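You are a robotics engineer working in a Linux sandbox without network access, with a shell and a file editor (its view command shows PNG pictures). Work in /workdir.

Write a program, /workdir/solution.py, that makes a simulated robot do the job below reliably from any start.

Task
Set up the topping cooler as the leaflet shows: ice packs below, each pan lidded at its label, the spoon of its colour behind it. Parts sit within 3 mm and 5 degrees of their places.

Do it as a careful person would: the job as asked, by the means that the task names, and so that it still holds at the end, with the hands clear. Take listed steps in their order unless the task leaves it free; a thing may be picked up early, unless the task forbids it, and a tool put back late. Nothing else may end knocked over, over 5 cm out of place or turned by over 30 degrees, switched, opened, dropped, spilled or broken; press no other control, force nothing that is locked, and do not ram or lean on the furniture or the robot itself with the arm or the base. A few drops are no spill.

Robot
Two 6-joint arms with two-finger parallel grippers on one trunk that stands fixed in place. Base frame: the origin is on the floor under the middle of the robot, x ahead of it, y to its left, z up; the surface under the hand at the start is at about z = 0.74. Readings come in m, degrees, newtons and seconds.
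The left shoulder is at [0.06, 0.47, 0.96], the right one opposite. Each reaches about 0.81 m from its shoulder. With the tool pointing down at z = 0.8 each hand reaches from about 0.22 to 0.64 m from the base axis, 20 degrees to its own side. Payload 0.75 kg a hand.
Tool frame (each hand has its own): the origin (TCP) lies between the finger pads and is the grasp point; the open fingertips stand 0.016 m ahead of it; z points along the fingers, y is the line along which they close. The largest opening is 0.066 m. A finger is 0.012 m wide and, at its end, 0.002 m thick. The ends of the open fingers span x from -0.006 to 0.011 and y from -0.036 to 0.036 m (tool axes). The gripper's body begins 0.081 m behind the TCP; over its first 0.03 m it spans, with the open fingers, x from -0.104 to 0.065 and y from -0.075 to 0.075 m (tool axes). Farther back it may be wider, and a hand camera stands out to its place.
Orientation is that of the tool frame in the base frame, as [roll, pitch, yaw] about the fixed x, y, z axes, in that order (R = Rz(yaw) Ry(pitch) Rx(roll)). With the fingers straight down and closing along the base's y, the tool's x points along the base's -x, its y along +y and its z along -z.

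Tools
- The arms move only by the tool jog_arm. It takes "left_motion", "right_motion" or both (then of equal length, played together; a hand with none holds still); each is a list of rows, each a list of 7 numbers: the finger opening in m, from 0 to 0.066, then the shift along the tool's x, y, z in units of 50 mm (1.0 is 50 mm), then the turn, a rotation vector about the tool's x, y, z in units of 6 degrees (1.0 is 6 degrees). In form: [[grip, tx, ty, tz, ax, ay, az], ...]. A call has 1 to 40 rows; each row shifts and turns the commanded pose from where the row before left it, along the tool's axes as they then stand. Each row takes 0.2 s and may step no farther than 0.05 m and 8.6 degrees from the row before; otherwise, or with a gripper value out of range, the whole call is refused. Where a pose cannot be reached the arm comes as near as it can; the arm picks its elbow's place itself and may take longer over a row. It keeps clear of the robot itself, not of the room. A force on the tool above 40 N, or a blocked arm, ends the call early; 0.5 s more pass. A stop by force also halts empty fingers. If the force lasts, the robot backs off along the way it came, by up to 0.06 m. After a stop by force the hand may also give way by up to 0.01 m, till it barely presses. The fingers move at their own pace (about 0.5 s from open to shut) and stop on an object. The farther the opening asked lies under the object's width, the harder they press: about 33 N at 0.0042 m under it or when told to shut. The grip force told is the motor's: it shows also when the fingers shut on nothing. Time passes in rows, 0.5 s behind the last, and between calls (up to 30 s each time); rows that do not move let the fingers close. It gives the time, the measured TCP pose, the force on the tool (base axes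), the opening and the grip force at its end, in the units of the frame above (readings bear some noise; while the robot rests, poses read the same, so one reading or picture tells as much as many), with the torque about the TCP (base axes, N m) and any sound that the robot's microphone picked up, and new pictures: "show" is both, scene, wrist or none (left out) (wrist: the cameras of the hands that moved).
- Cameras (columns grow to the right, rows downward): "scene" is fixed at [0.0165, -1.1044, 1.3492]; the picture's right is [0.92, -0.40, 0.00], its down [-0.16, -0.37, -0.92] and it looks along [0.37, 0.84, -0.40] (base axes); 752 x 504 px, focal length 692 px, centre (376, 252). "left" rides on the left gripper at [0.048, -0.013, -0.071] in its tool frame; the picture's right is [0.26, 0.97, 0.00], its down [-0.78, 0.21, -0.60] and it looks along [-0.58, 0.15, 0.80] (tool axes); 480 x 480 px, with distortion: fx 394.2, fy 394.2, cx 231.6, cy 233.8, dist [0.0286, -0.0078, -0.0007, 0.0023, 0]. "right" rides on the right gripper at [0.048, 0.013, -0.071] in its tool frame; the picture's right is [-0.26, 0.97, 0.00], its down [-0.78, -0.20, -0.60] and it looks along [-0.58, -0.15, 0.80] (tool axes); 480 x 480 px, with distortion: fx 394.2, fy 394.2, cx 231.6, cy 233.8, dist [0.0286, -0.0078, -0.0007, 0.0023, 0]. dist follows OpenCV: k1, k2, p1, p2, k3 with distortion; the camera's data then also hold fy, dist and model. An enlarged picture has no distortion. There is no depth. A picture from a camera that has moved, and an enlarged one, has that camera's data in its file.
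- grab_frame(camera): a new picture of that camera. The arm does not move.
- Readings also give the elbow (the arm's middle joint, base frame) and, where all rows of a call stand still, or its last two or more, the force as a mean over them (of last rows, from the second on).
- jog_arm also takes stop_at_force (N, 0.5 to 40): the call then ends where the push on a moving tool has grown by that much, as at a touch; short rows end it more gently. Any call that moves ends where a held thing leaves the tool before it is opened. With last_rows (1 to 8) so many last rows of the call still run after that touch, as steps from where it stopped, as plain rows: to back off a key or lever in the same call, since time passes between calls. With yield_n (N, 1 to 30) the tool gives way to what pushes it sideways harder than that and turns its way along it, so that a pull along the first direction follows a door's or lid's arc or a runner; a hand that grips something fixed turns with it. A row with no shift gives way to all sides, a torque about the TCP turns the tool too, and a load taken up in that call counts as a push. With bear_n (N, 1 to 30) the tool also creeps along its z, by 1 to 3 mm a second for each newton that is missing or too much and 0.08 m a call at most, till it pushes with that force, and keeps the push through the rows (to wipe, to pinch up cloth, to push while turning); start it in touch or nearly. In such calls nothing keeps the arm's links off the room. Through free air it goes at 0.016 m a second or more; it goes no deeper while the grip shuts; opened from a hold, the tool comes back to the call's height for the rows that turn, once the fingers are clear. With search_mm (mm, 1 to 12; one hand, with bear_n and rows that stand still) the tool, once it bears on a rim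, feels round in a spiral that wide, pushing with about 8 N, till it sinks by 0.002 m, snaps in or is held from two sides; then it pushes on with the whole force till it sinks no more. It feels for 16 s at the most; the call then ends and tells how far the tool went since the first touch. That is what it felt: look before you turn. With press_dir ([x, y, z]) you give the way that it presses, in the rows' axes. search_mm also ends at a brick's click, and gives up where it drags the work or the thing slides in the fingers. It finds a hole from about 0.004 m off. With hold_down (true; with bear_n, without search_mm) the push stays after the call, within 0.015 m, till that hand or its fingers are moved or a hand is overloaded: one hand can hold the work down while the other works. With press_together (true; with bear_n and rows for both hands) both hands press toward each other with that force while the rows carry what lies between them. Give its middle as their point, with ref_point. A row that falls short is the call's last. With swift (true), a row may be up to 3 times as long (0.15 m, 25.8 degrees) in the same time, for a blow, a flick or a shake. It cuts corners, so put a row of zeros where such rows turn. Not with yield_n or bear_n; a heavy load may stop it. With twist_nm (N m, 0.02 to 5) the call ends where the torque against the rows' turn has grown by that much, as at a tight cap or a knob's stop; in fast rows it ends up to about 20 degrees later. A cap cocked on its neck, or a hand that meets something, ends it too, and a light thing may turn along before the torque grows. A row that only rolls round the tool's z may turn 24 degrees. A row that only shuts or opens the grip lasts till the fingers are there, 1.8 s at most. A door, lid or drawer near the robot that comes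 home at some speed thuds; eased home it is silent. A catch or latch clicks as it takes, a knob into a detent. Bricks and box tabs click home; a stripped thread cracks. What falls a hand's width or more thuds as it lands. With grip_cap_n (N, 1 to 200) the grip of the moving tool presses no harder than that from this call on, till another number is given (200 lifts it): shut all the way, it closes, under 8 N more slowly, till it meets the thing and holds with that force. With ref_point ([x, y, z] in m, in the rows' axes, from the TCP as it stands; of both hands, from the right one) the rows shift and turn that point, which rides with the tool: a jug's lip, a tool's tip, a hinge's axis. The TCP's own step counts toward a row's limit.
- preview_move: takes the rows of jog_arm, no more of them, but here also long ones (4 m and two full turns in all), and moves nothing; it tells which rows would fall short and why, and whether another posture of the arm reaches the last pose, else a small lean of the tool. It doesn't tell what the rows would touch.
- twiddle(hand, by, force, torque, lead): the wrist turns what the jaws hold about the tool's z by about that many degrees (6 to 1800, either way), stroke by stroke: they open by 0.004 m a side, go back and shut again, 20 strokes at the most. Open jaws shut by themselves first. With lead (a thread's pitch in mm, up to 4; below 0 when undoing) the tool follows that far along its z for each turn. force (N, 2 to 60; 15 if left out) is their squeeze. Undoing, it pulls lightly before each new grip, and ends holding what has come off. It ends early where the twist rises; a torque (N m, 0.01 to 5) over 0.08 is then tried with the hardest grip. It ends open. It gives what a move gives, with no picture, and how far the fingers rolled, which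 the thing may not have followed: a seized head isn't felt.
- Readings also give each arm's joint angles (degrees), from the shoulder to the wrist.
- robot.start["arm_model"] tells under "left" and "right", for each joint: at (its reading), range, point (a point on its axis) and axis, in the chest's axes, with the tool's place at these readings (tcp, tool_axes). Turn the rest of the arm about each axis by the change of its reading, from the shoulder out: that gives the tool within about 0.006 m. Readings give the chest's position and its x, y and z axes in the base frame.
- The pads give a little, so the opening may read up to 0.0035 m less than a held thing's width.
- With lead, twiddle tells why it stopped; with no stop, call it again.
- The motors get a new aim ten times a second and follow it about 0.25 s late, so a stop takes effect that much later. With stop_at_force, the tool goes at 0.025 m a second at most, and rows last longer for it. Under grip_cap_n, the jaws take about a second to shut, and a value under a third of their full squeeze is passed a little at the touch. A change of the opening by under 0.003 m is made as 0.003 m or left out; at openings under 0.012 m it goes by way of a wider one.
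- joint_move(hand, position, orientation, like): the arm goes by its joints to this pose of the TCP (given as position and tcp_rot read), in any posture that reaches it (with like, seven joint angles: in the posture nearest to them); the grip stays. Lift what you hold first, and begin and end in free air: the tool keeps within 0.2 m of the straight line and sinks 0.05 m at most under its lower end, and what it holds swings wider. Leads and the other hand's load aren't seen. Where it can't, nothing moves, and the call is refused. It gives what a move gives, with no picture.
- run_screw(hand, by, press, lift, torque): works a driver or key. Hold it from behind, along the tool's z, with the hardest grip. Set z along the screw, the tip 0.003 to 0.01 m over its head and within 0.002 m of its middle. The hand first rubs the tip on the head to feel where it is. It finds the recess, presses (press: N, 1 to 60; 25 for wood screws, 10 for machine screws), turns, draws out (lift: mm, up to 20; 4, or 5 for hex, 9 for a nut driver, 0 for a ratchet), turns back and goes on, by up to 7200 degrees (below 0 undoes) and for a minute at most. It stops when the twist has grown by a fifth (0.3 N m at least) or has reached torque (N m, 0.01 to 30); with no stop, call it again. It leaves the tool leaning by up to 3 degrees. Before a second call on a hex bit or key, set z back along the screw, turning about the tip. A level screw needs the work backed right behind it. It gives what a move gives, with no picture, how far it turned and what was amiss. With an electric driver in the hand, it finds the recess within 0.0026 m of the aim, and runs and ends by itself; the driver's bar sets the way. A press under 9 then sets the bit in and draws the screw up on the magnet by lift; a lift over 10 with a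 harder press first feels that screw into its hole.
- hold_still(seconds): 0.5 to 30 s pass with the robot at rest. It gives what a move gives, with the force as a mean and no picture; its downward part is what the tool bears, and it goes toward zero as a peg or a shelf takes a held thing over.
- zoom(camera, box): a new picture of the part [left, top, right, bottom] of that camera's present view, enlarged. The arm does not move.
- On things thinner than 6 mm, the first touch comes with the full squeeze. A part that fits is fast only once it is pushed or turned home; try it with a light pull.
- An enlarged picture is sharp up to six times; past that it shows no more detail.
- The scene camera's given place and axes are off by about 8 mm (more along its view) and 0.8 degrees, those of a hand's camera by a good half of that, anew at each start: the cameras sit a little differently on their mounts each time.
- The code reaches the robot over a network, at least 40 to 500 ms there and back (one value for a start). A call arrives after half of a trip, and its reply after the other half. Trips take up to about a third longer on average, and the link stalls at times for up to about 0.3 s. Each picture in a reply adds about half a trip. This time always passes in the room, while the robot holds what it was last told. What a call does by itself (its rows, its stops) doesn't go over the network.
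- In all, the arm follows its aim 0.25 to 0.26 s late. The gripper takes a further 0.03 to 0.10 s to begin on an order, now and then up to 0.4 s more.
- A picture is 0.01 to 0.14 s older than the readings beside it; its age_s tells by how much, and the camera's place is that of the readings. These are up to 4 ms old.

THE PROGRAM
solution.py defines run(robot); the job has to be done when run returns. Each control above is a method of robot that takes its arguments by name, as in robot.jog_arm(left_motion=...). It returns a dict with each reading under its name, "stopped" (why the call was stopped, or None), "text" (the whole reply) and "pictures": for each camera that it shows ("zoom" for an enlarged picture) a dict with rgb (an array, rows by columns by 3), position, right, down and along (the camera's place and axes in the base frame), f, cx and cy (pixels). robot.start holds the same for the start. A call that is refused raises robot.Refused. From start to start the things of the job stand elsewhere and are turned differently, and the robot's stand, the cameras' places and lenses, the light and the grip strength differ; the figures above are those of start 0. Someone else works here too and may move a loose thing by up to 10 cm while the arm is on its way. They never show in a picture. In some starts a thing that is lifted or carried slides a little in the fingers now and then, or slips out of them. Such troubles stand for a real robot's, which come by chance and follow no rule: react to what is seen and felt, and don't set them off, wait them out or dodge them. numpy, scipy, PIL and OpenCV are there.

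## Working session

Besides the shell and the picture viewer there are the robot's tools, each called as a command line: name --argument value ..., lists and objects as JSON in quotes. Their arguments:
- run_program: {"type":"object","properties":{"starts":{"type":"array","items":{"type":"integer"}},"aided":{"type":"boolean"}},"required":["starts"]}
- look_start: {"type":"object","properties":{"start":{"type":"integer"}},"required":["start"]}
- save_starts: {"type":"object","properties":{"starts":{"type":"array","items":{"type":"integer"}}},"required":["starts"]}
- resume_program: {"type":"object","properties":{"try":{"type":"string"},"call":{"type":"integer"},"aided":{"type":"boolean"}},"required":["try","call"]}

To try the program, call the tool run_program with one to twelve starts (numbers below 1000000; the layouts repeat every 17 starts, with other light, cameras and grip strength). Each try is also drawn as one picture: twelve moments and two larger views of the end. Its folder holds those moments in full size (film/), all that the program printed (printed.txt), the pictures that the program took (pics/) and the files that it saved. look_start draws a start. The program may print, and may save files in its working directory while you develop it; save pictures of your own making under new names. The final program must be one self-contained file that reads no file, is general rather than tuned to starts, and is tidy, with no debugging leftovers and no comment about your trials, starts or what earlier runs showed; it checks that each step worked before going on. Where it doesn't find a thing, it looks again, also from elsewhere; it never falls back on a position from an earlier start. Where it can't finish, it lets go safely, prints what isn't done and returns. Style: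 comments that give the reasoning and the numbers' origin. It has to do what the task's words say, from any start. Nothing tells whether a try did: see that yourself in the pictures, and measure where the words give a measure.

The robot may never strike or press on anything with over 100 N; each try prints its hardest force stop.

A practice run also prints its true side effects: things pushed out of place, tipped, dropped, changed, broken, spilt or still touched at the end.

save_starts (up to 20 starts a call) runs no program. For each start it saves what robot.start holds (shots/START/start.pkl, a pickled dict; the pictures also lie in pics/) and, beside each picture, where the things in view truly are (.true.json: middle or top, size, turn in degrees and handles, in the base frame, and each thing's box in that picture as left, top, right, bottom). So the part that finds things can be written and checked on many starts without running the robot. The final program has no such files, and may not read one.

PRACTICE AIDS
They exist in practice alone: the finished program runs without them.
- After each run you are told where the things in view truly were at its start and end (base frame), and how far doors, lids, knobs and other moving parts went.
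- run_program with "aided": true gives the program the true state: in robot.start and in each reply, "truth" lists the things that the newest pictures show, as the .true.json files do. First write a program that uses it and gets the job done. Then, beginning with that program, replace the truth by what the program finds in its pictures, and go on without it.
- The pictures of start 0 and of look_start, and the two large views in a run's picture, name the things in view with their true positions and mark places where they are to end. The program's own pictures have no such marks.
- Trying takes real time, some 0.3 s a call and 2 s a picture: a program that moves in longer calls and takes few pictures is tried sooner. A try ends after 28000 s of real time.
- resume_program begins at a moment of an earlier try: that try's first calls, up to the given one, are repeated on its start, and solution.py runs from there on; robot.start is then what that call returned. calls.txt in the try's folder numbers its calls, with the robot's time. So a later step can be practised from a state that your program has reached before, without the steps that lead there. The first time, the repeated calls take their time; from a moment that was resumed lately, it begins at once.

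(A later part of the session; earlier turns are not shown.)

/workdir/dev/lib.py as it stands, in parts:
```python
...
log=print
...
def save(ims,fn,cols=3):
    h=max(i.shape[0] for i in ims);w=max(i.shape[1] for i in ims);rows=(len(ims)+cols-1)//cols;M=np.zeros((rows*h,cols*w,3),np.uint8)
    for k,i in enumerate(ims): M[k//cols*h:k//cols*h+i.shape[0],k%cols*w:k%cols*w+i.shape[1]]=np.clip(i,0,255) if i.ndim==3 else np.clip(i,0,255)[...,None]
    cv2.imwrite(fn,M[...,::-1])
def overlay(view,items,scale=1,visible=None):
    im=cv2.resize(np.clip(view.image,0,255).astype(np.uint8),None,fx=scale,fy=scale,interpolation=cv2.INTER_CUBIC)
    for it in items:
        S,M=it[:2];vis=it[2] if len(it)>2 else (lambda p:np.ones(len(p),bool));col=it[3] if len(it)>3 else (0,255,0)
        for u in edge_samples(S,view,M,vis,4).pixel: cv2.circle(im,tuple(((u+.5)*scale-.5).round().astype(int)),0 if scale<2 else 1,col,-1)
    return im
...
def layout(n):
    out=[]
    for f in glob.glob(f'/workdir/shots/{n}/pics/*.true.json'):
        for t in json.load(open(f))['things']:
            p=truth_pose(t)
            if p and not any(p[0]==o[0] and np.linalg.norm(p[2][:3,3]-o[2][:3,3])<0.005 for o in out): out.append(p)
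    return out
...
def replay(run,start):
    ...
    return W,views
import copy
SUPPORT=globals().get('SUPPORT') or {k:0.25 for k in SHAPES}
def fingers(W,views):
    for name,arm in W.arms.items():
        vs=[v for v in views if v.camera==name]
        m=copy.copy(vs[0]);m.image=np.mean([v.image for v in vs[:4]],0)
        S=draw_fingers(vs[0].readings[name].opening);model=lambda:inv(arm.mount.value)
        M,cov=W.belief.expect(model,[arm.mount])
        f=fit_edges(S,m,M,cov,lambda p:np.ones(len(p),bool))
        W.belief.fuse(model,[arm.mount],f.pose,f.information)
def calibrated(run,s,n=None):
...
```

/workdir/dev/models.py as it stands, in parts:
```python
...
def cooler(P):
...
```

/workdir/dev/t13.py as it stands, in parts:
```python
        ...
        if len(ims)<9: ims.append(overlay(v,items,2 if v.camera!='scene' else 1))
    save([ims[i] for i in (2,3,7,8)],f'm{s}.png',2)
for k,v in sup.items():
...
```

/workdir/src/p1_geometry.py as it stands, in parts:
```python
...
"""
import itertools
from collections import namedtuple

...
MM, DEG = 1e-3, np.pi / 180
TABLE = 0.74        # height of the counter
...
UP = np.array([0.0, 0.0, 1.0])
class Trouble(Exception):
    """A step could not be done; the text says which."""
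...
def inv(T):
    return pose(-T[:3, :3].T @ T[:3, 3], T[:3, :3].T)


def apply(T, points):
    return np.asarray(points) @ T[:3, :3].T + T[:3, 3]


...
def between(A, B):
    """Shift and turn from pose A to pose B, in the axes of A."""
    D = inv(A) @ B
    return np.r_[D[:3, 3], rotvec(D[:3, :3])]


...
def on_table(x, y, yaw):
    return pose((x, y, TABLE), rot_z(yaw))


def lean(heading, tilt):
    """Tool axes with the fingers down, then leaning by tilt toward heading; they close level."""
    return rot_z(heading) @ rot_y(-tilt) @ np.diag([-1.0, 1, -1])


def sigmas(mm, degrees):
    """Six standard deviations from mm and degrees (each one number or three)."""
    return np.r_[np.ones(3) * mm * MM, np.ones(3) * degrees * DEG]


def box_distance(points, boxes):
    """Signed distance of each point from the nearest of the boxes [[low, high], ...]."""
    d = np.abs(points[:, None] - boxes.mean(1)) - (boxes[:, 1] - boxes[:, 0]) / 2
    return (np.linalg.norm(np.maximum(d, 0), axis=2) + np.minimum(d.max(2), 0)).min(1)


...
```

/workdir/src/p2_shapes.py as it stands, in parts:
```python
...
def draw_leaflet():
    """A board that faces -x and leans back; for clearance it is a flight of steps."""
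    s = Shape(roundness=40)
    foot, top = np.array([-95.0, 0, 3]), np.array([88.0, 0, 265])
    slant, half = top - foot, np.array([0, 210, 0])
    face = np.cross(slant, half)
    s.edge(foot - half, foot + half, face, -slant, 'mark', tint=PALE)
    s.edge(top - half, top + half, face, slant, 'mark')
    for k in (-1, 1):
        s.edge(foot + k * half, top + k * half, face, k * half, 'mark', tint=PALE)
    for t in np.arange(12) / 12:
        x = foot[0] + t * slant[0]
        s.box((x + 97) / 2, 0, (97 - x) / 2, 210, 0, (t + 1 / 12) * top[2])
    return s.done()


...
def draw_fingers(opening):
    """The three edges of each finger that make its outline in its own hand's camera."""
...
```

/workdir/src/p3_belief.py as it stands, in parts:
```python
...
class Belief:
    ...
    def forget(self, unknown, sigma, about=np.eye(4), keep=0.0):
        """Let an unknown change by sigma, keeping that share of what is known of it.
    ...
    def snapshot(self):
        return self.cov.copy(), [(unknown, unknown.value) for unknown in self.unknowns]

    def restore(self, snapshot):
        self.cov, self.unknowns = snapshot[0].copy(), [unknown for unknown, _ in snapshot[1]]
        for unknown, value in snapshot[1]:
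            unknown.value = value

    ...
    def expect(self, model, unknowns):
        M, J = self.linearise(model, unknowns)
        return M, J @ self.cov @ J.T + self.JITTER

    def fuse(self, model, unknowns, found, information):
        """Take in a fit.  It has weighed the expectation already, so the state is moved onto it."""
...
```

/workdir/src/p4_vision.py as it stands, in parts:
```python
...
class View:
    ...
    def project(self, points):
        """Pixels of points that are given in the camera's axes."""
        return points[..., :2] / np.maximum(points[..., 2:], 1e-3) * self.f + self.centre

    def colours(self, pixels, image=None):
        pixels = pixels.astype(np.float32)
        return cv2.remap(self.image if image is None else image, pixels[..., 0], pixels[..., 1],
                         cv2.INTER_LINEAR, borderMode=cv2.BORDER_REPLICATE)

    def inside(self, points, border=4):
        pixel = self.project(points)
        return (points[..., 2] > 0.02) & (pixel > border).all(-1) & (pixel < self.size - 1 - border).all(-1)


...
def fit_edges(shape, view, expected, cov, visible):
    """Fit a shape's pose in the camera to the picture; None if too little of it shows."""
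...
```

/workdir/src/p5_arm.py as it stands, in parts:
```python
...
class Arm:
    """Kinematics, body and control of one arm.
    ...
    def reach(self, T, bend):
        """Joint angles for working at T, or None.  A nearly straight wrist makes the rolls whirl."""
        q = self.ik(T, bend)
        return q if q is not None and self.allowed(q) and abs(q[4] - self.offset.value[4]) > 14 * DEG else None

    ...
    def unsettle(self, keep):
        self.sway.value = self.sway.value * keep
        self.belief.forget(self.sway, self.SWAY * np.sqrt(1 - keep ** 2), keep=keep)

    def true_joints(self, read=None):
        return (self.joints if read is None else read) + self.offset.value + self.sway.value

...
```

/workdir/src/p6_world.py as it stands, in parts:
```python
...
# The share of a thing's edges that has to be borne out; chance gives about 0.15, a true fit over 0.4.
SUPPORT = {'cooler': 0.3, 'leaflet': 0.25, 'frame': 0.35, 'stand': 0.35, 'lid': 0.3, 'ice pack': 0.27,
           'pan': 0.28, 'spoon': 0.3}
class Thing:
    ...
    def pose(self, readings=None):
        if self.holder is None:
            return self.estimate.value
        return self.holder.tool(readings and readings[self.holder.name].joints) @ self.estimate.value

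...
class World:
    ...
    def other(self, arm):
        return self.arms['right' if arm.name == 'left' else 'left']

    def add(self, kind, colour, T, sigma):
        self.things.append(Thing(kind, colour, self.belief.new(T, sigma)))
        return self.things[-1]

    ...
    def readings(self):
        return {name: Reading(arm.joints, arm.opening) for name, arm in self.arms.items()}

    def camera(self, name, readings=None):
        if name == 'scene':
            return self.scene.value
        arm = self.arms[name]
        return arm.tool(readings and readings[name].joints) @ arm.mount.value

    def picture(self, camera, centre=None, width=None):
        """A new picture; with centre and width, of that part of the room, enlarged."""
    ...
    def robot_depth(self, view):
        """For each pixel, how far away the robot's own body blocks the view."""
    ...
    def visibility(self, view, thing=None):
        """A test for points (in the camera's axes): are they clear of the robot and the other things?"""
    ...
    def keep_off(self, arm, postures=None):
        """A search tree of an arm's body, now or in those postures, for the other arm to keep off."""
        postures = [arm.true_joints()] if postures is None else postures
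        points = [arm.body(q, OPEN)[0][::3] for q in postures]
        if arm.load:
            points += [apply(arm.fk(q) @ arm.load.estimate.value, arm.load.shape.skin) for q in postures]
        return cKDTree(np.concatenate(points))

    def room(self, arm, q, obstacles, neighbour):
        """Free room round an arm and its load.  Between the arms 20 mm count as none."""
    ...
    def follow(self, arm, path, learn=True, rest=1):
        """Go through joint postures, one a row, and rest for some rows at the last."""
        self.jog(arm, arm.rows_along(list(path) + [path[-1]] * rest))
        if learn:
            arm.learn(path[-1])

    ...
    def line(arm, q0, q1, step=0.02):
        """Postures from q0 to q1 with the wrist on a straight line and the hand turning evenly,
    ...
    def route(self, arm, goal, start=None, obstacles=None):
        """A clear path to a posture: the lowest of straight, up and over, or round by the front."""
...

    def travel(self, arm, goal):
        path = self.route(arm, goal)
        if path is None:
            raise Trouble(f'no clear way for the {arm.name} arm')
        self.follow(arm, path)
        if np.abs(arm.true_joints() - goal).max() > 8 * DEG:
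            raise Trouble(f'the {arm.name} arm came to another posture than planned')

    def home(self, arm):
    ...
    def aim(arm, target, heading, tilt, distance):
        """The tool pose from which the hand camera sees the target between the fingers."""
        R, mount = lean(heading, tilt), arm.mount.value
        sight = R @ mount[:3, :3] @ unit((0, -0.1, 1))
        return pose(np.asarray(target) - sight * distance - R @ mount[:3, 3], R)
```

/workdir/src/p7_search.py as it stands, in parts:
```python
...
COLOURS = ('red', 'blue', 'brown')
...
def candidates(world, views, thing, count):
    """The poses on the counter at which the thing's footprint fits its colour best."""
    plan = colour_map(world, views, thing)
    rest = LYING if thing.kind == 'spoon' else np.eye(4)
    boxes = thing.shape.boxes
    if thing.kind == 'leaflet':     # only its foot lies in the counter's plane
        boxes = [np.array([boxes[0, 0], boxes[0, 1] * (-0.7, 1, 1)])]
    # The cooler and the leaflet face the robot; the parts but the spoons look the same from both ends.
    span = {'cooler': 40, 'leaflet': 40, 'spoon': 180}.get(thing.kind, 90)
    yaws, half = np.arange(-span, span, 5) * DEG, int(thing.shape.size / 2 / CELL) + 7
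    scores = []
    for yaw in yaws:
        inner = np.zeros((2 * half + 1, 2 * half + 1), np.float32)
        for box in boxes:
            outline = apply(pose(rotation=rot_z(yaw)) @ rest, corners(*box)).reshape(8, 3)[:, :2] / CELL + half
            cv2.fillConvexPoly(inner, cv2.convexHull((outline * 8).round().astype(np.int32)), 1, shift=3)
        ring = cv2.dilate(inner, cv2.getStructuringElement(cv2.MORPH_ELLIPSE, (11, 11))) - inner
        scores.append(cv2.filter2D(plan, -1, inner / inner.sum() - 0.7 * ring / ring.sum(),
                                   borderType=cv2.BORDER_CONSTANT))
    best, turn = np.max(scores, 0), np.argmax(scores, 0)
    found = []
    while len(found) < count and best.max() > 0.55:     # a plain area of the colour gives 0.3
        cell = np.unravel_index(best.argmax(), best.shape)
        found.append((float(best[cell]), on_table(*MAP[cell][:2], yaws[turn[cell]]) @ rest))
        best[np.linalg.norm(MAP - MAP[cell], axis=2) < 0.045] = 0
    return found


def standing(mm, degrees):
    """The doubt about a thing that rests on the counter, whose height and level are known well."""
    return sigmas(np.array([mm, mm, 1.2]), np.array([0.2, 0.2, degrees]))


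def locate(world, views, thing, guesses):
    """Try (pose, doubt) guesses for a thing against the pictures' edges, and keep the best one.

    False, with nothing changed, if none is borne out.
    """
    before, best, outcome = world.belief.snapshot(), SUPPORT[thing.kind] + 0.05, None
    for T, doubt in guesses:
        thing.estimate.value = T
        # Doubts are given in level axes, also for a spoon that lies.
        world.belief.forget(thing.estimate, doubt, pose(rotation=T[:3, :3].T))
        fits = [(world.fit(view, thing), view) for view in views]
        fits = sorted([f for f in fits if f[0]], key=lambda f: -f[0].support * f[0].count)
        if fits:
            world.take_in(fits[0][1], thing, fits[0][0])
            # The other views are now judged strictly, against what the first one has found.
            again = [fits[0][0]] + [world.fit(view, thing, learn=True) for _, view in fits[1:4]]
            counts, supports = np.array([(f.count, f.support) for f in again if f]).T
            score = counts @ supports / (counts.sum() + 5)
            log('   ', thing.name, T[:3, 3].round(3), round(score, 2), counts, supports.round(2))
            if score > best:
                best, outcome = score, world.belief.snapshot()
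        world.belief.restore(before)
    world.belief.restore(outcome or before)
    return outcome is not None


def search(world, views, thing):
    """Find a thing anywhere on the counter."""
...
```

```bash
cd /workdir && python - <<'E'
s=open('src/p7_search.py').read()
s=s.replace('''    while len(found) < count and best.max() > 0.55:     # a plain area of the colour gives 0.3
''','''    least = max(0.6, 0.7 * best.max())      # a perfect match gives 1.7, a plain area of the colour 0.3
    while len(found) < count and best.max() > least:
''')
s=s.replace('''            if score > best:
''','''            if score > best and not trespasses(world, thing):
''')
s=s.replace('''def locate(world''','''def trespasses(world, thing):
    """Does the thing, as now estimated, lie deep inside another?  Then the fit has slid onto that one."""
    middle = apply(thing.pose(), thing.shape.boxes.mean(1))
    return any((box_distance(apply(back, middle), shape.boxes) < -1.5 * MM).mean() > 0.3
               for shape, back in world.obstacles([thing]))


def locate(world''')
s+='''# ---------------------------------------------------------------------------- the first look round

# Places (m), headings and tilts (degrees) of the left hand that together show its half of the counter.
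SURVEY = ((0.30, 0.38, 1.08, -5, -8), (0.47, 0.34, 1.03, -10, -8), (0.36, 0.16, 1.02, -25, -10),
          (0.28, 0.18, 1.05, 5, -14))


def look_round(world, arm, shift=0.0):
    """Pictures of an arm's half of the counter; shift moves all viewpoints outward."""
    views = []
    for x, y, z, heading, tilt in SURVEY:
        turn = lean((heading + 200 * shift) * arm.side * DEG, tilt * DEG)
        q = arm.reach(pose((x - shift / 2, (y + shift) * arm.side, z), turn), 1)
        if q is not None and world.try_travel(arm, q):
            views.append(world.picture(arm.name))
    return views


def calibrate_mount(world, arm, views):
    """Find the camera's true place on the hand from the fingers' outlines.  In the mean of several
    pictures the room blurs away, also where it is as dark as the fingers."""
    mean = copy.copy(views[0])
    mean.image = np.mean([view.image for view in views], 0)
    relation = (lambda: inv(arm.mount.value)), [arm.mount]
    fit = fit_edges(draw_fingers(mean.readings[arm.name].opening), mean, *world.belief.expect(*relation),
                    lambda points: np.ones(len(points), bool))
    if fit is None or fit.support < 0.5:
        raise Trouble(f'the {arm.name} fingers do not show in their camera')
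    world.belief.fuse(*relation, fit.pose, fit.information)


def look_at_cooler(world, arm, cooler, count=6):
    """Pictures of the cooler from postures as unlike as can be, so that each joint's offset shows."""
    obstacles, neighbour = world.obstacles(), world.keep_off(world.other(arm))
    options = []
    for heading, tilt, distance in itertools.product(range(0, 360, 15), range(-60, 61, 10), (0.27, 0.34)):
        T = world.aim(arm, cooler.pose()[:3, 3] + UP * 0.05, heading * DEG, tilt * DEG, distance)
        q = arm.reach(T, 1)
        if (q is not None and (T @ arm.mount.value)[2, 2] < -0.5 and abs(q[3]) < 120 * DEG
                and abs(q[5]) < 150 * DEG and world.room(arm, q, obstacles, neighbour) > 0.02):
            options.append(q)
    chosen, views = [arm.true_joints()], []
    for _ in range(min(count, len(options))):
        chosen.append(max(options, key=lambda q: np.linalg.norm((q - chosen) * (2, 2, 2, 1, 1.5, 0.7), axis=1).min()))
    for q in sorted(chosen[1:], key=lambda q: q[5]):
        if world.try_travel(arm, q):
            views.append(world.picture(arm.name))
    return views


def calibrate_arms(world, cooler, views, ignorant):
    """Find the joints' offsets from all pictures of the cooler.

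    A first fit, made with degrees of doubt, may settle on the wrong one of two close edges.  So
    there are three rounds, each from the last one's result with less doubt, the best fits first.
    """
    unknowns = [cooler.estimate] + [arm.offset for arm in world.arms.values()]
    doubts = [standing(15, 3), Arm.OFFSET, Arm.OFFSET]
    for share in (1, 0.4, 0.2):
        values = [unknown.value for unknown in unknowns]
        world.belief.restore(ignorant)
        for unknown, value, doubt in zip(unknowns, values, doubts):
            unknown.value = value
            world.belief.forget(unknown, np.maximum(doubt * share, np.minimum(doubt, standing(2, 0.5))))
        cooler.estimate.value = on_table(*values[0][:2, 3], yaw_of(values[0]))
        for view in views:
            view.depth = None
        fits = [(world.fit(view, cooler), view) for view in views]
        supports = []
        for _, view in sorted([f for f in fits if f[0] and f[0].count > 100], key=lambda f: -f[0].support):
            for arm in world.arms.values():
                arm.unsettle(0)
            fit = world.fit(view, cooler, learn=True)
            supports.append(fit.support if fit else 0)
        log('  calibration', np.round(supports, 2), *[(arm.offset.value / DEG).round(2) for arm in world.arms.values()])
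    for arm in world.arms.values():
        arm.unsettle(0)
    if len(supports) < 6 or np.median(supports) < SUPPORT['cooler'] + 0.08:
        raise Trouble('the pictures of the cooler do not agree, so the arms cannot be calibrated')


'''
open('src/p7_search.py','w').write(s)
s=open('src/p1_geometry.py').read()
s=s.replace("import itertools\n","import copy\nimport itertools\n")
s=s.replace("def lean(heading","def yaw_of(T):\n    return np.arctan2(-T[0, 1], T[1, 1])\n\n\ndef lean(heading")
open('src/p1_geometry.py','w').write(s)
s=open('src/p6_world.py').read()
s=s.replace('''    def travel(self, arm, goal):
        path = self.route(arm, goal)
        if path is None:
            raise Trouble(f'no clear way for the {arm.name} arm')
        self.follow(arm, path)
        if np.abs(arm.true_joints() - goal).max() > 8 * DEG:
            raise Trouble(f'the {arm.name} arm came to another posture than planned')
''','''    def try_travel(self, arm, goal):
        path = self.route(arm, goal)
        if path is not None:
            self.follow(arm, path)
            if np.abs(arm.true_joints() - goal).max() > 8 * DEG:
                raise Trouble(f'the {arm.name} arm came to another posture than planned')
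        return path is not None

    def travel(self, arm, goal):
        if not self.try_travel(arm, goal):
            raise Trouble(f'no clear way for the {arm.name} arm')
''')
open('src/p6_world.py','w').write(s)
E
cat > dev/t15.py <<'E'
from lib import *
import lib
for s in (0,3,12):
    W,views=replay(10,s);L=layout(s)
    sv=views[1:9];calibrate_mount(W,W.arms['left'],sv[:4]);calibrate_mount(W,W.arms['right'],sv[4:])
    c=W.add('cooler',None,np.eye(4),sigmas(1,1));ig=W.belief.snapshot()
    print(s,search(W,sv[:4],c));T=[T for k,_,T in L if k=='cooler'][0];print(between(T,c.pose())/sigmas(1,1))
    t0=time.time();calibrate_arms(W,c,views[1:],ig);print(between(T,c.pose())/sigmas(1,1),time.time()-t0)
    fix=c.pose()@inv(T);lib.log=lambda *a:0
    for k,col in [('leaflet',None),('frame',None),*[('pan',x) for x in COLOURS],('ice pack',None),('ice pack',None),('stand',None),*[('lid',None)]*4]:
        t0=time.time();t=W.add(k,col,np.eye(4),sigmas(1,1));ok=search(W,sv,t)
        e=[between(fix@T,t.pose())/sigmas(1,1) for kk,cc,T in L if (kk,cc)==(k,col)]
        print(t.name,ok,min(e,key=lambda e:np.linalg.norm(e[:3])) if e else t.pose()[:3,3],f'{time.time()-t0:.1f}s')
    lib.log=print
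    save([overlay(v,[(t.shape,inv(W.camera(v.camera,v.readings))@t.pose(),W.visibility(v,t)) for t in W.things]) for v in views[:9]],f'm{s}.png',3)
E
cd dev; python t15.py
```

```text
   cooler [0.96, 0.77, 0.77]
    cooler [0.601 0.051 0.74 ] 0.25 [384. 117.] [0.22 0.35]
    cooler [0.565 0.078 0.74 ] 0.45 [441. 115.] [0.48 0.36]
    cooler [0.577 0.009 0.74 ] 0.08 [417.  56.] [0.08 0.04]
0 True
[ 11.603 -12.372   0.855   0.135   0.228  -1.55 ]
  calibration [0.74 0.72 0.71 0.69 0.69 0.68 0.66 0.66 0.59 0.64 0.6  0.59 0.55 0.55 0.53 0.52 0.52] [ 1.72 -0.74  0.14 -2.36  2.07 -2.89] [-0.24 -0.63  0.23  2.98 -2.5  -1.59]
  calibration [0.72 0.72 0.71 0.69 0.69 0.68 0.66 0.66 0.6  0.64 0.6  0.59 0.57 0.54 0.53 0.53 0.52] [ 1.73 -0.72  0.11 -2.37  2.08 -2.9 ] [-0.24 -0.63  0.22  2.96 -2.51 -1.62]
  calibration [0.72 0.72 0.71 0.68 0.68 0.69 0.66 0.66 0.63 0.6  0.6  0.59 0.57 0.54 0.52 0.52 0.54] [ 1.73 -0.71  0.1  -2.37  2.08 -2.9 ] [-0.24 -0.63  0.22  2.96 -2.51 -1.61]
[ 1.56   6.408  3.188 -0.001 -0.07   0.881] 9.329884767532349
leaflet True [ 0.827 -0.014  0.741] 0.9s
frame True [  -2.568   -0.209   -1.367   -0.131    0.251 -179.993] 0.9s
red pan True [-0.709  2.783 -2.711 -0.12  -0.035 -0.397] 0.6s
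blue pan True [ 1.716  0.544 -2.479  0.031 -0.111 -0.6  ] 0.6s
brown pan True [ 1.407  1.374 -1.902  0.007 -0.032 -0.457] 0.6s
ice pack True [  -0.899    0.905   -3.325   -0.031   -0.141 -179.2  ] 0.7s
ice pack True [  -2.851    0.442   -3.812    0.108   -0.107 -179.461] 0.6s
stand True [-0.179  1.199 -1.797  0.013 -0.011  0.179] 0.9s
lid True [ 2.159  0.77  -3.816  0.002  0.21  -0.685] 0.7s
lid True [ 2.998 -0.037 -3.946  0.034  0.144 -0.493] 0.6s
lid True [ 0.947  0.357 -2.811 -0.036  0.081 -0.991] 0.7s
lid False [-571.305  279.699 -742.519    0.009    0.07   -13.881] 1.0s
   cooler [0.96, 0.88, 0.78]
    cooler [0.619 0.084 0.74 ] 0.71 [428. 176.] [0.69 0.77]
    cooler [0.637 0.126 0.74 ] 0.67 [428. 163.] [0.69 0.63]
    cooler [0.637 0.042 0.74 ] 0.24 [393. 173.] [0.29 0.11]
3 True
[  7.231 -12.628   0.097   0.041   0.     -1.071]
  calibration [0.77 0.69 0.69 0.66 0.65 0.59 0.57 0.57 0.57 0.57 0.58 0.55 0.57 0.54 0.51 0.53 0.48] [ 0.02 -0.21 -0.13 -1.54 -1.98  3.42] [-0.93 -0.24  0.06  0.84  0.67  0.59]
  calibration [0.77 0.69 0.69 0.66 0.65 0.59 0.58 0.58 0.57 0.57 0.56 0.55 0.57 0.54 0.52 0.53 0.48] [ 0.01 -0.22 -0.11 -1.54 -1.98  3.41] [-0.92 -0.24  0.07  0.83  0.67  0.59]
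  calibration [0.77 0.69 0.69 0.66 0.65 0.59 0.57 0.58 0.57 0.57 0.56 0.55 0.57 0.54 0.52 0.53 0.48] [ 0.01 -0.21 -0.12 -1.54 -1.98  3.42] [-0.91 -0.23  0.07  0.82  0.67  0.61]
[ 3.695 -5.602  1.672 -0.006  0.195 -0.522] 10.814412117004395
leaflet True [ 0.87  -0.016  0.742] 1.0s
frame True [-0.425 -2.246 -1.312 -0.21   0.002 -0.325] 0.8s
red pan True [ 0.696  0.658 -1.645  0.086 -0.274 -0.444] 0.7s
blue pan True [ 0.704  0.977 -1.322 -0.023 -0.214  0.365] 0.6s
brown pan True [ 0.755  0.625 -2.057  0.075 -0.098 -0.047] 0.5s
ice pack True [ -0.795   2.454  -2.23    0.069  -0.198 179.731] 0.9s
ice pack True [ -0.839   2.006  -2.712   0.151  -0.237 179.745] 0.9s
stand True [0.515 0.441 0.74 ] 0.9s
lid True [ 1.458  0.223 -2.829  0.026 -0.076 -0.17 ] 1.0s
lid True [ 0.825  0.009 -1.838  0.024 -0.039 -0.407] 0.9s
lid True [ 2.019 -0.552 -2.337 -0.016 -0.102 -0.189] 0.7s
lid False [-618.518  279.559 -743.711   -0.016   -0.195  -12.478] 1.0s
   cooler [0.9, 0.77, 0.72]
    cooler [0.583 0.12  0.74 ] 0.63 [513. 218.  43.] [0.62 0.66 0.55]
    cooler [0.556 0.084 0.74 ] 0.63 [513. 218.] [0.62 0.66]
    cooler [0.601 0.078 0.74 ] 0.09 [434. 162.] [0.1  0.06]
12 True
[  2.087 -13.67    0.142   0.007   0.014  -1.858]
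  calibration [0.76 0.75 0.74 0.69 0.67 0.67 0.65 0.64 0.63 0.6  0.62 0.59 0.59 0.58 0.57 0.54 0.5 ] [ 0.57 -0.27 -0.2  -1.98 -1.1  -3.97] [-0.79 -0.54  0.55  1.6  -1.21  0.02]
  calibration [0.77 0.77 0.74 0.69 0.67 0.68 0.65 0.64 0.63 0.63 0.6  0.59 0.59 0.58 0.57 0.54 0.5 ] [ 0.58 -0.28 -0.21 -1.99 -1.09 -3.96] [-0.78 -0.57  0.59  1.59 -1.22  0.02]
  calibration [0.76 0.77 0.74 0.67 0.69 0.68 0.65 0.65 0.63 0.63 0.6  0.58 0.59 0.58 0.57 0.54 0.5 ] [ 0.58 -0.29 -0.21 -2.   -1.09 -3.95] [-0.78 -0.58  0.59  1.58 -1.22  0.03]
[ 4.394 -0.872  1.958  0.082  0.121 -0.11 ] 9.225995302200317
leaflet True [0.82  0.043 0.742] 0.9s
frame True [ 0.363 -3.651 -1.259 -0.208 -0.089  0.466] 0.8s
red pan True [ 0.048  1.021 -1.521  0.045 -0.238 -0.135] 0.6s
blue pan True [ 0.629  0.863 -1.285 -0.038 -0.164  0.241] 0.5s
brown pan True [ 1.556  0.752 -2.027 -0.007 -0.232 -0.007] 0.6s
ice pack True [ 1.248  3.574 -2.839  0.059 -0.094 -0.302] 0.7s
ice pack True [ 1.923  2.838 -2.607  0.072 -0.107 -0.676] 0.7s
stand True [0.457 0.512 0.741] 0.9s
lid True [  -0.686   -0.475   -1.328    0.01     0.09  -179.858] 0.7s
lid True [ 1.589  0.72  -2.369 -0.055 -0.055  0.034] 0.6s
lid True [ 1.576  1.37  -1.417 -0.138 -0.008  0.639] 0.6s
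lid False [ 622.576  -46.057 -742.947   -0.191    0.124 -177.89 ] 0.7s
```

View /workdir/dev/m3.png

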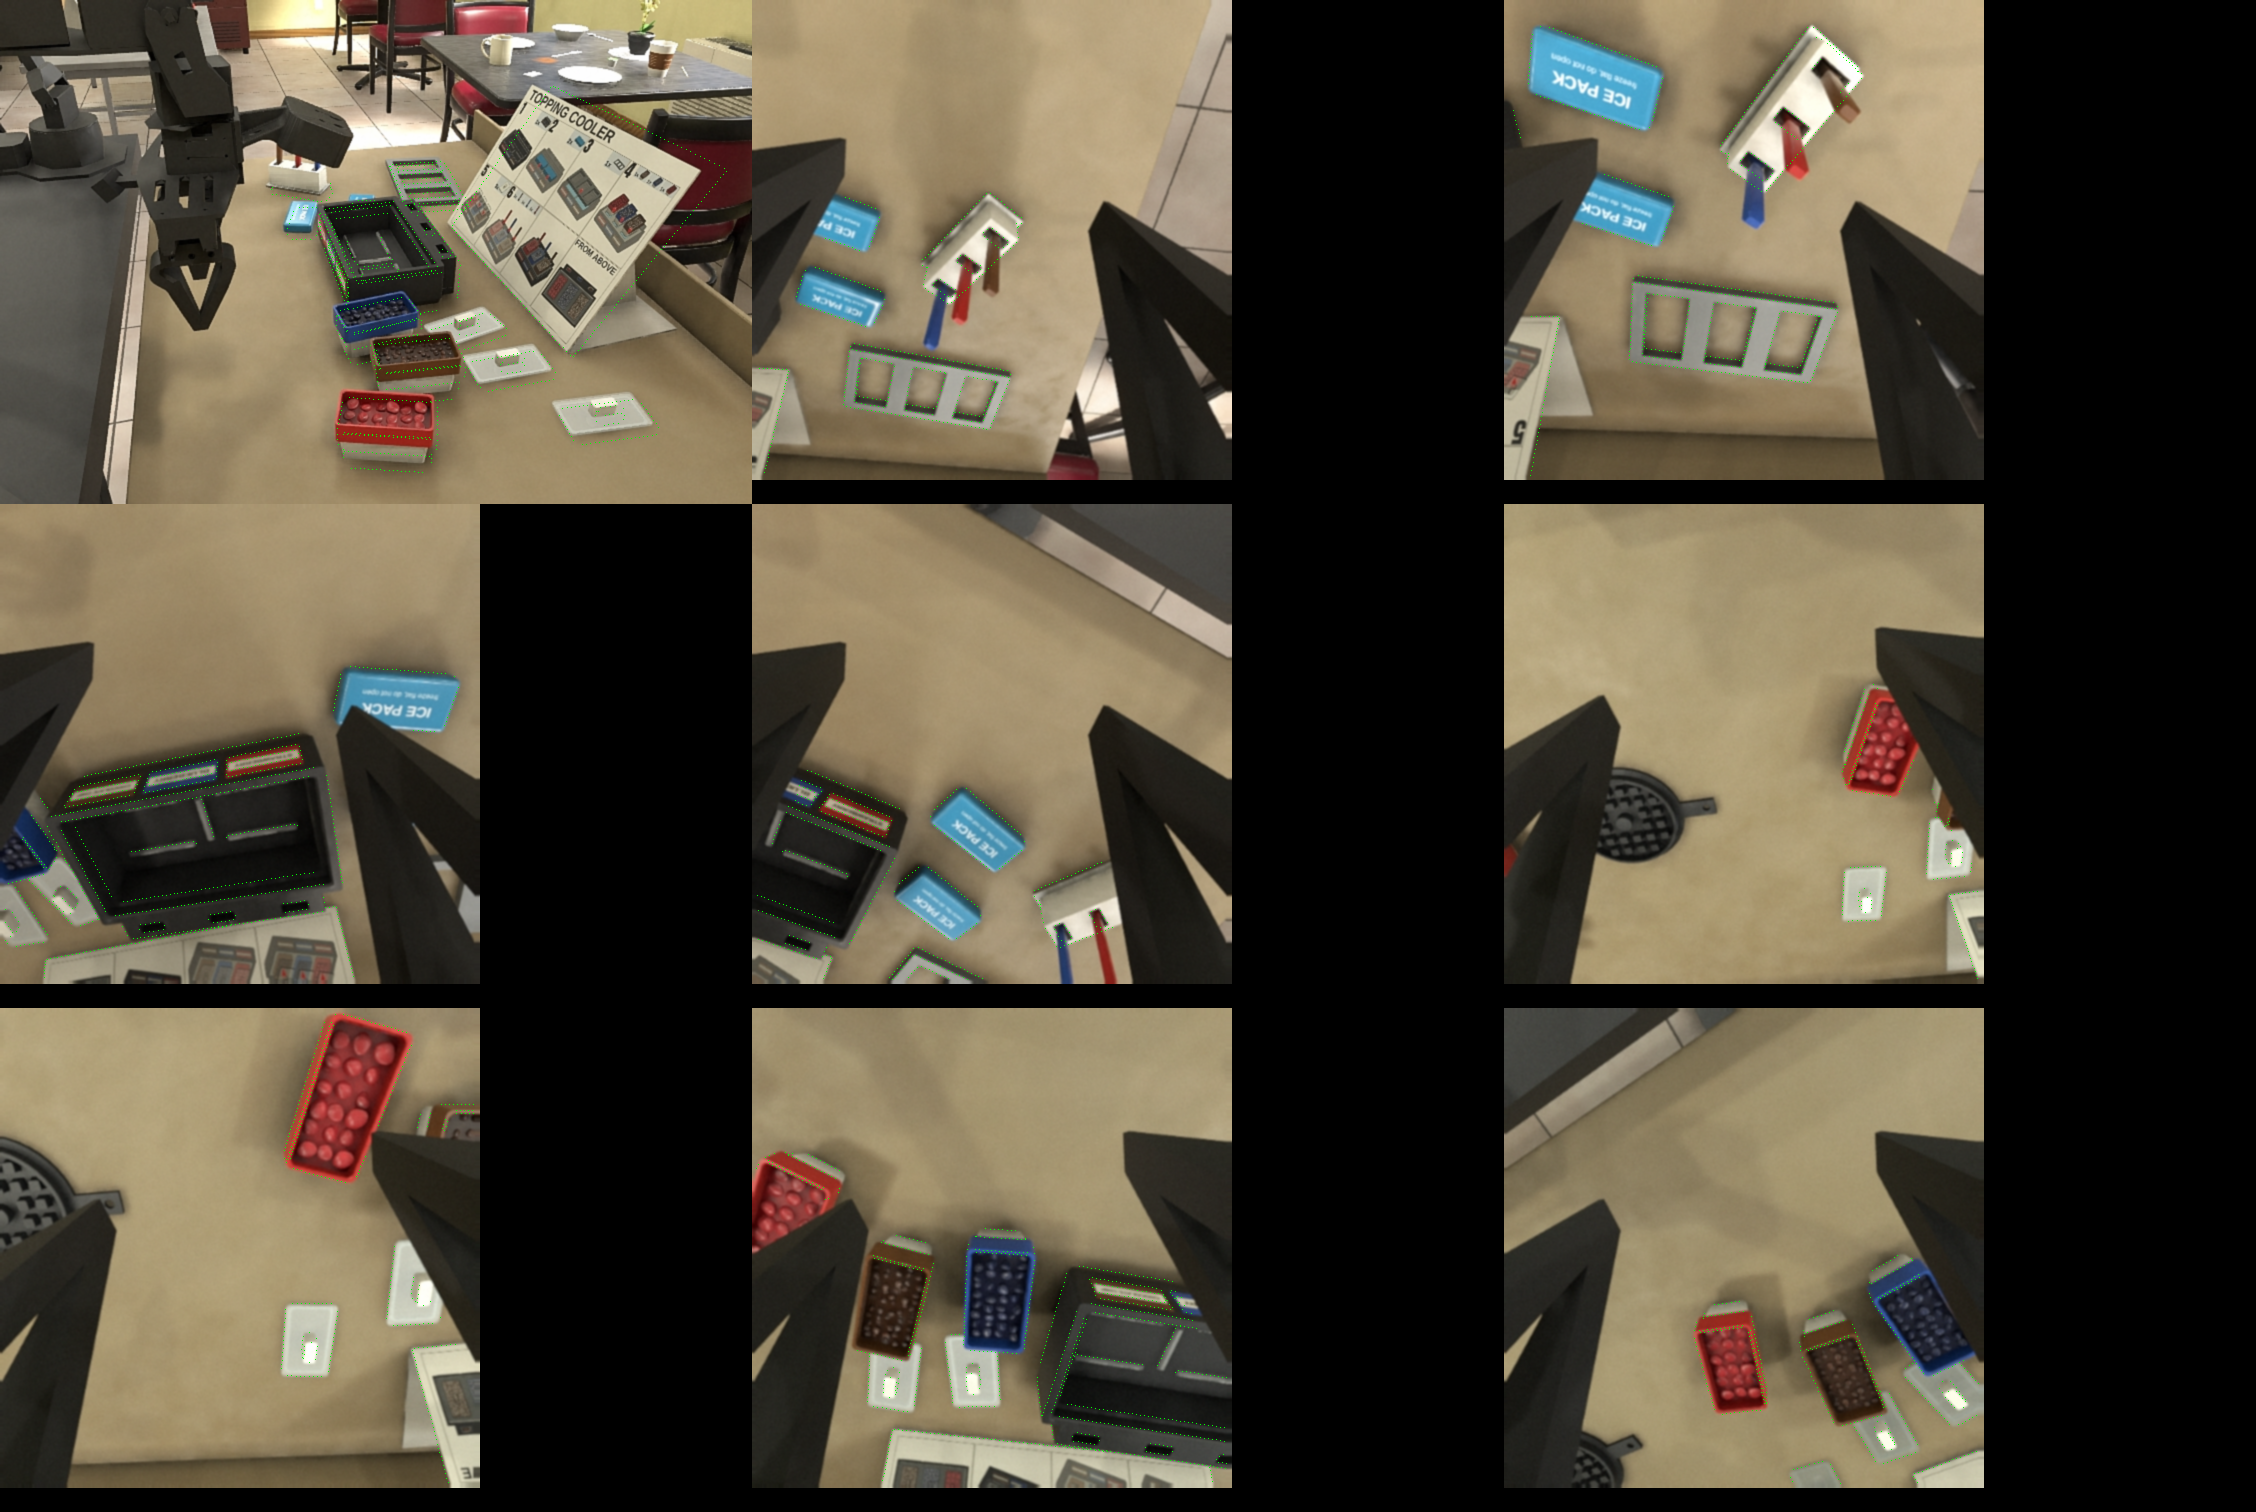

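```bash
cd /workdir && sed -i 's/np.array(\[88.0, 0, 265\])/np.array([39.0, 0, 265])/' src/p2_shapes.py && cat > dev/t16.py <<'E'
from lib import *
import lib
ims=[];lib.log=lambda *a:0
for s in (0,3,12):
    W,views=calibrated(10,s);sv=views[1:9]
    t=W.add('leaflet',None,np.eye(4),sigmas(1,1));search(W,sv,t)
    for v in views:
        f=W.fit(v,t)
        if f and f.count>50: print(v.camera,round(f.support,2),end='; ')
    print(t.pose()[:3,3],yaw_of(t.pose())/DEG)
    v=views[0];ims.append(overlay(v,[(t.shape,inv(W.camera(v.camera,v.readings))@t.pose(),W.visibility(v,t)) for t in W.things],2)[100:800,600:])
save(ims,'m1.png',2)
E
cd dev; python t16.py; grep -h -o '"name": "[^"]*leaflet[^}]*' ../shots/*/pics/*.true.json ../start0/pics/* -a| head -3
```

```text
scene 0.52; left 0.88; right 0.89; left 0.81; left 0.63; left 0.86; right 0.92; right 0.91; [ 0.827 -0.017  0.741] 2.004358961640764
scene 0.46; left 0.85; left 0.73; right 0.56; right 0.88; right 0.88; right 0.86; [ 0.872 -0.015  0.741] 2.904904981782136
scene 0.37; left 0.89; right 0.9; left 0.88; left 0.56; right 0.58; right 0.9; right 0.9; [0.824 0.042 0.741] -1.0520354799024547
```

View /workdir/dev/m1.png

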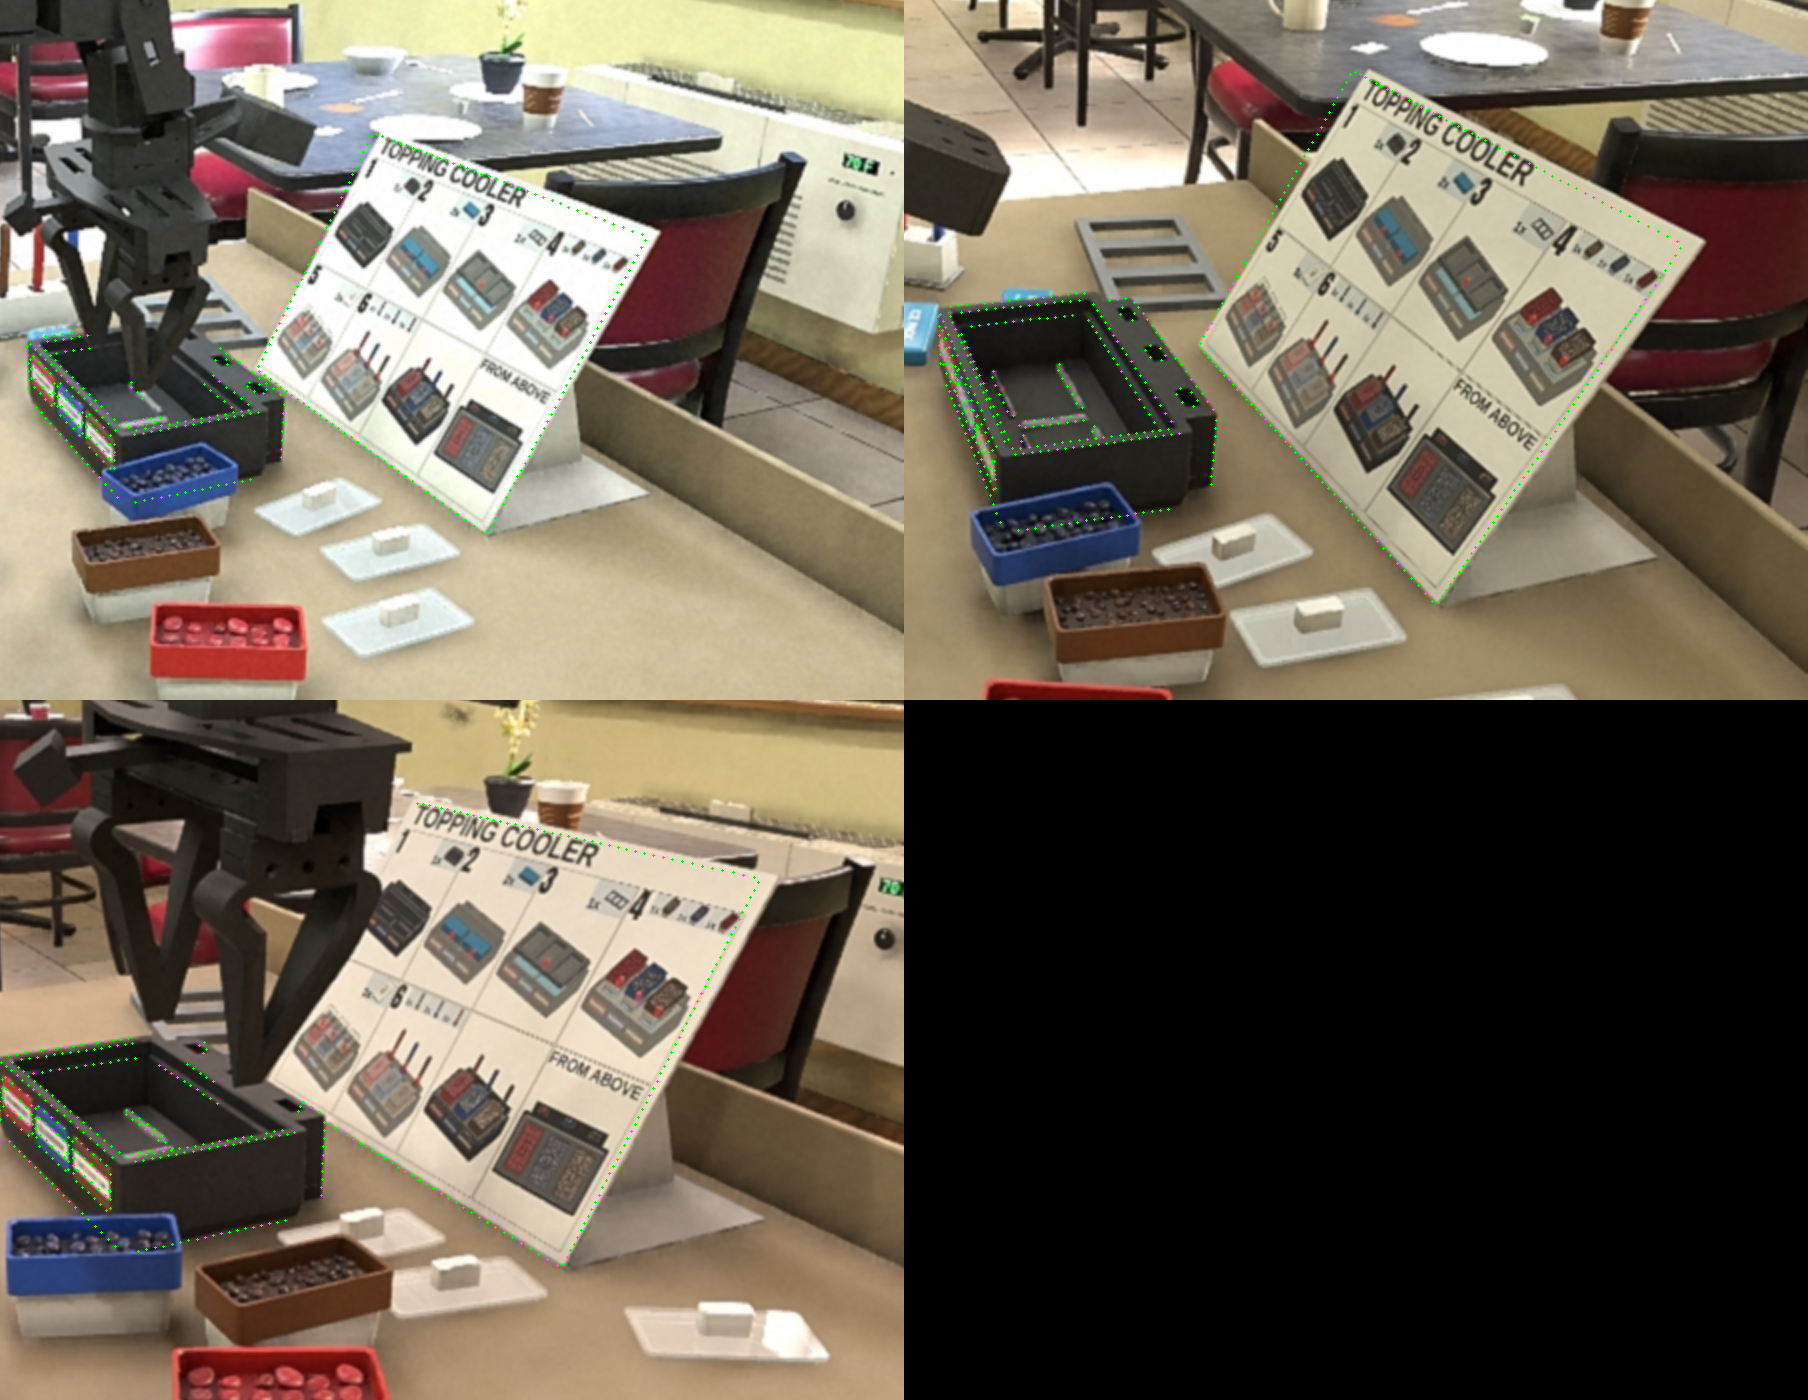

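```bash
cd /workdir && sed -i 's/np.array(\[39.0, 0, 265\])/np.array([49.0, 0, 273])/' src/p2_shapes.py && cat > dev/t17.py <<'E'
from lib import *
ims=[]
for s in (0,3,12):
    W,views=calibrated(10,s);out=np.zeros((330,300,3));n=np.zeros((330,300,1))
    y,x=np.meshgrid(np.arange(300)*-.005+.75,np.arange(330)*-.003+1.1)
    for v in views:
        p=apply(inv(W.camera(v.camera,v.readings)),np.stack([x,y,x*0+TABLE],-1));u=v.project(p);w=v.inside(p)*(v.colours(u,W.robot_depth(v))>8)
        out+=w[...,None]*v.colours(u);n+=w[...,None]
    im=cv2.resize((out/np.maximum(n,1)).astype(np.uint8),None,fx=2,fy=2)
    for X in (.2,.25,.9,1.0): cv2.line(im,(0,int((1.1-X)/.0015)),(600,int((1.1-X)/.0015)),(0,255,0))
    for Y in (-.6,-.5,0,.6,.7): cv2.line(im,(int((.75-Y)/.0025),0),(int((.75-Y)/.0025),660),(0,255,0))
    ims.append(im)
save(ims,'m1.png',3)
E
cd dev; python t17.py
```

```text
(no output)
```

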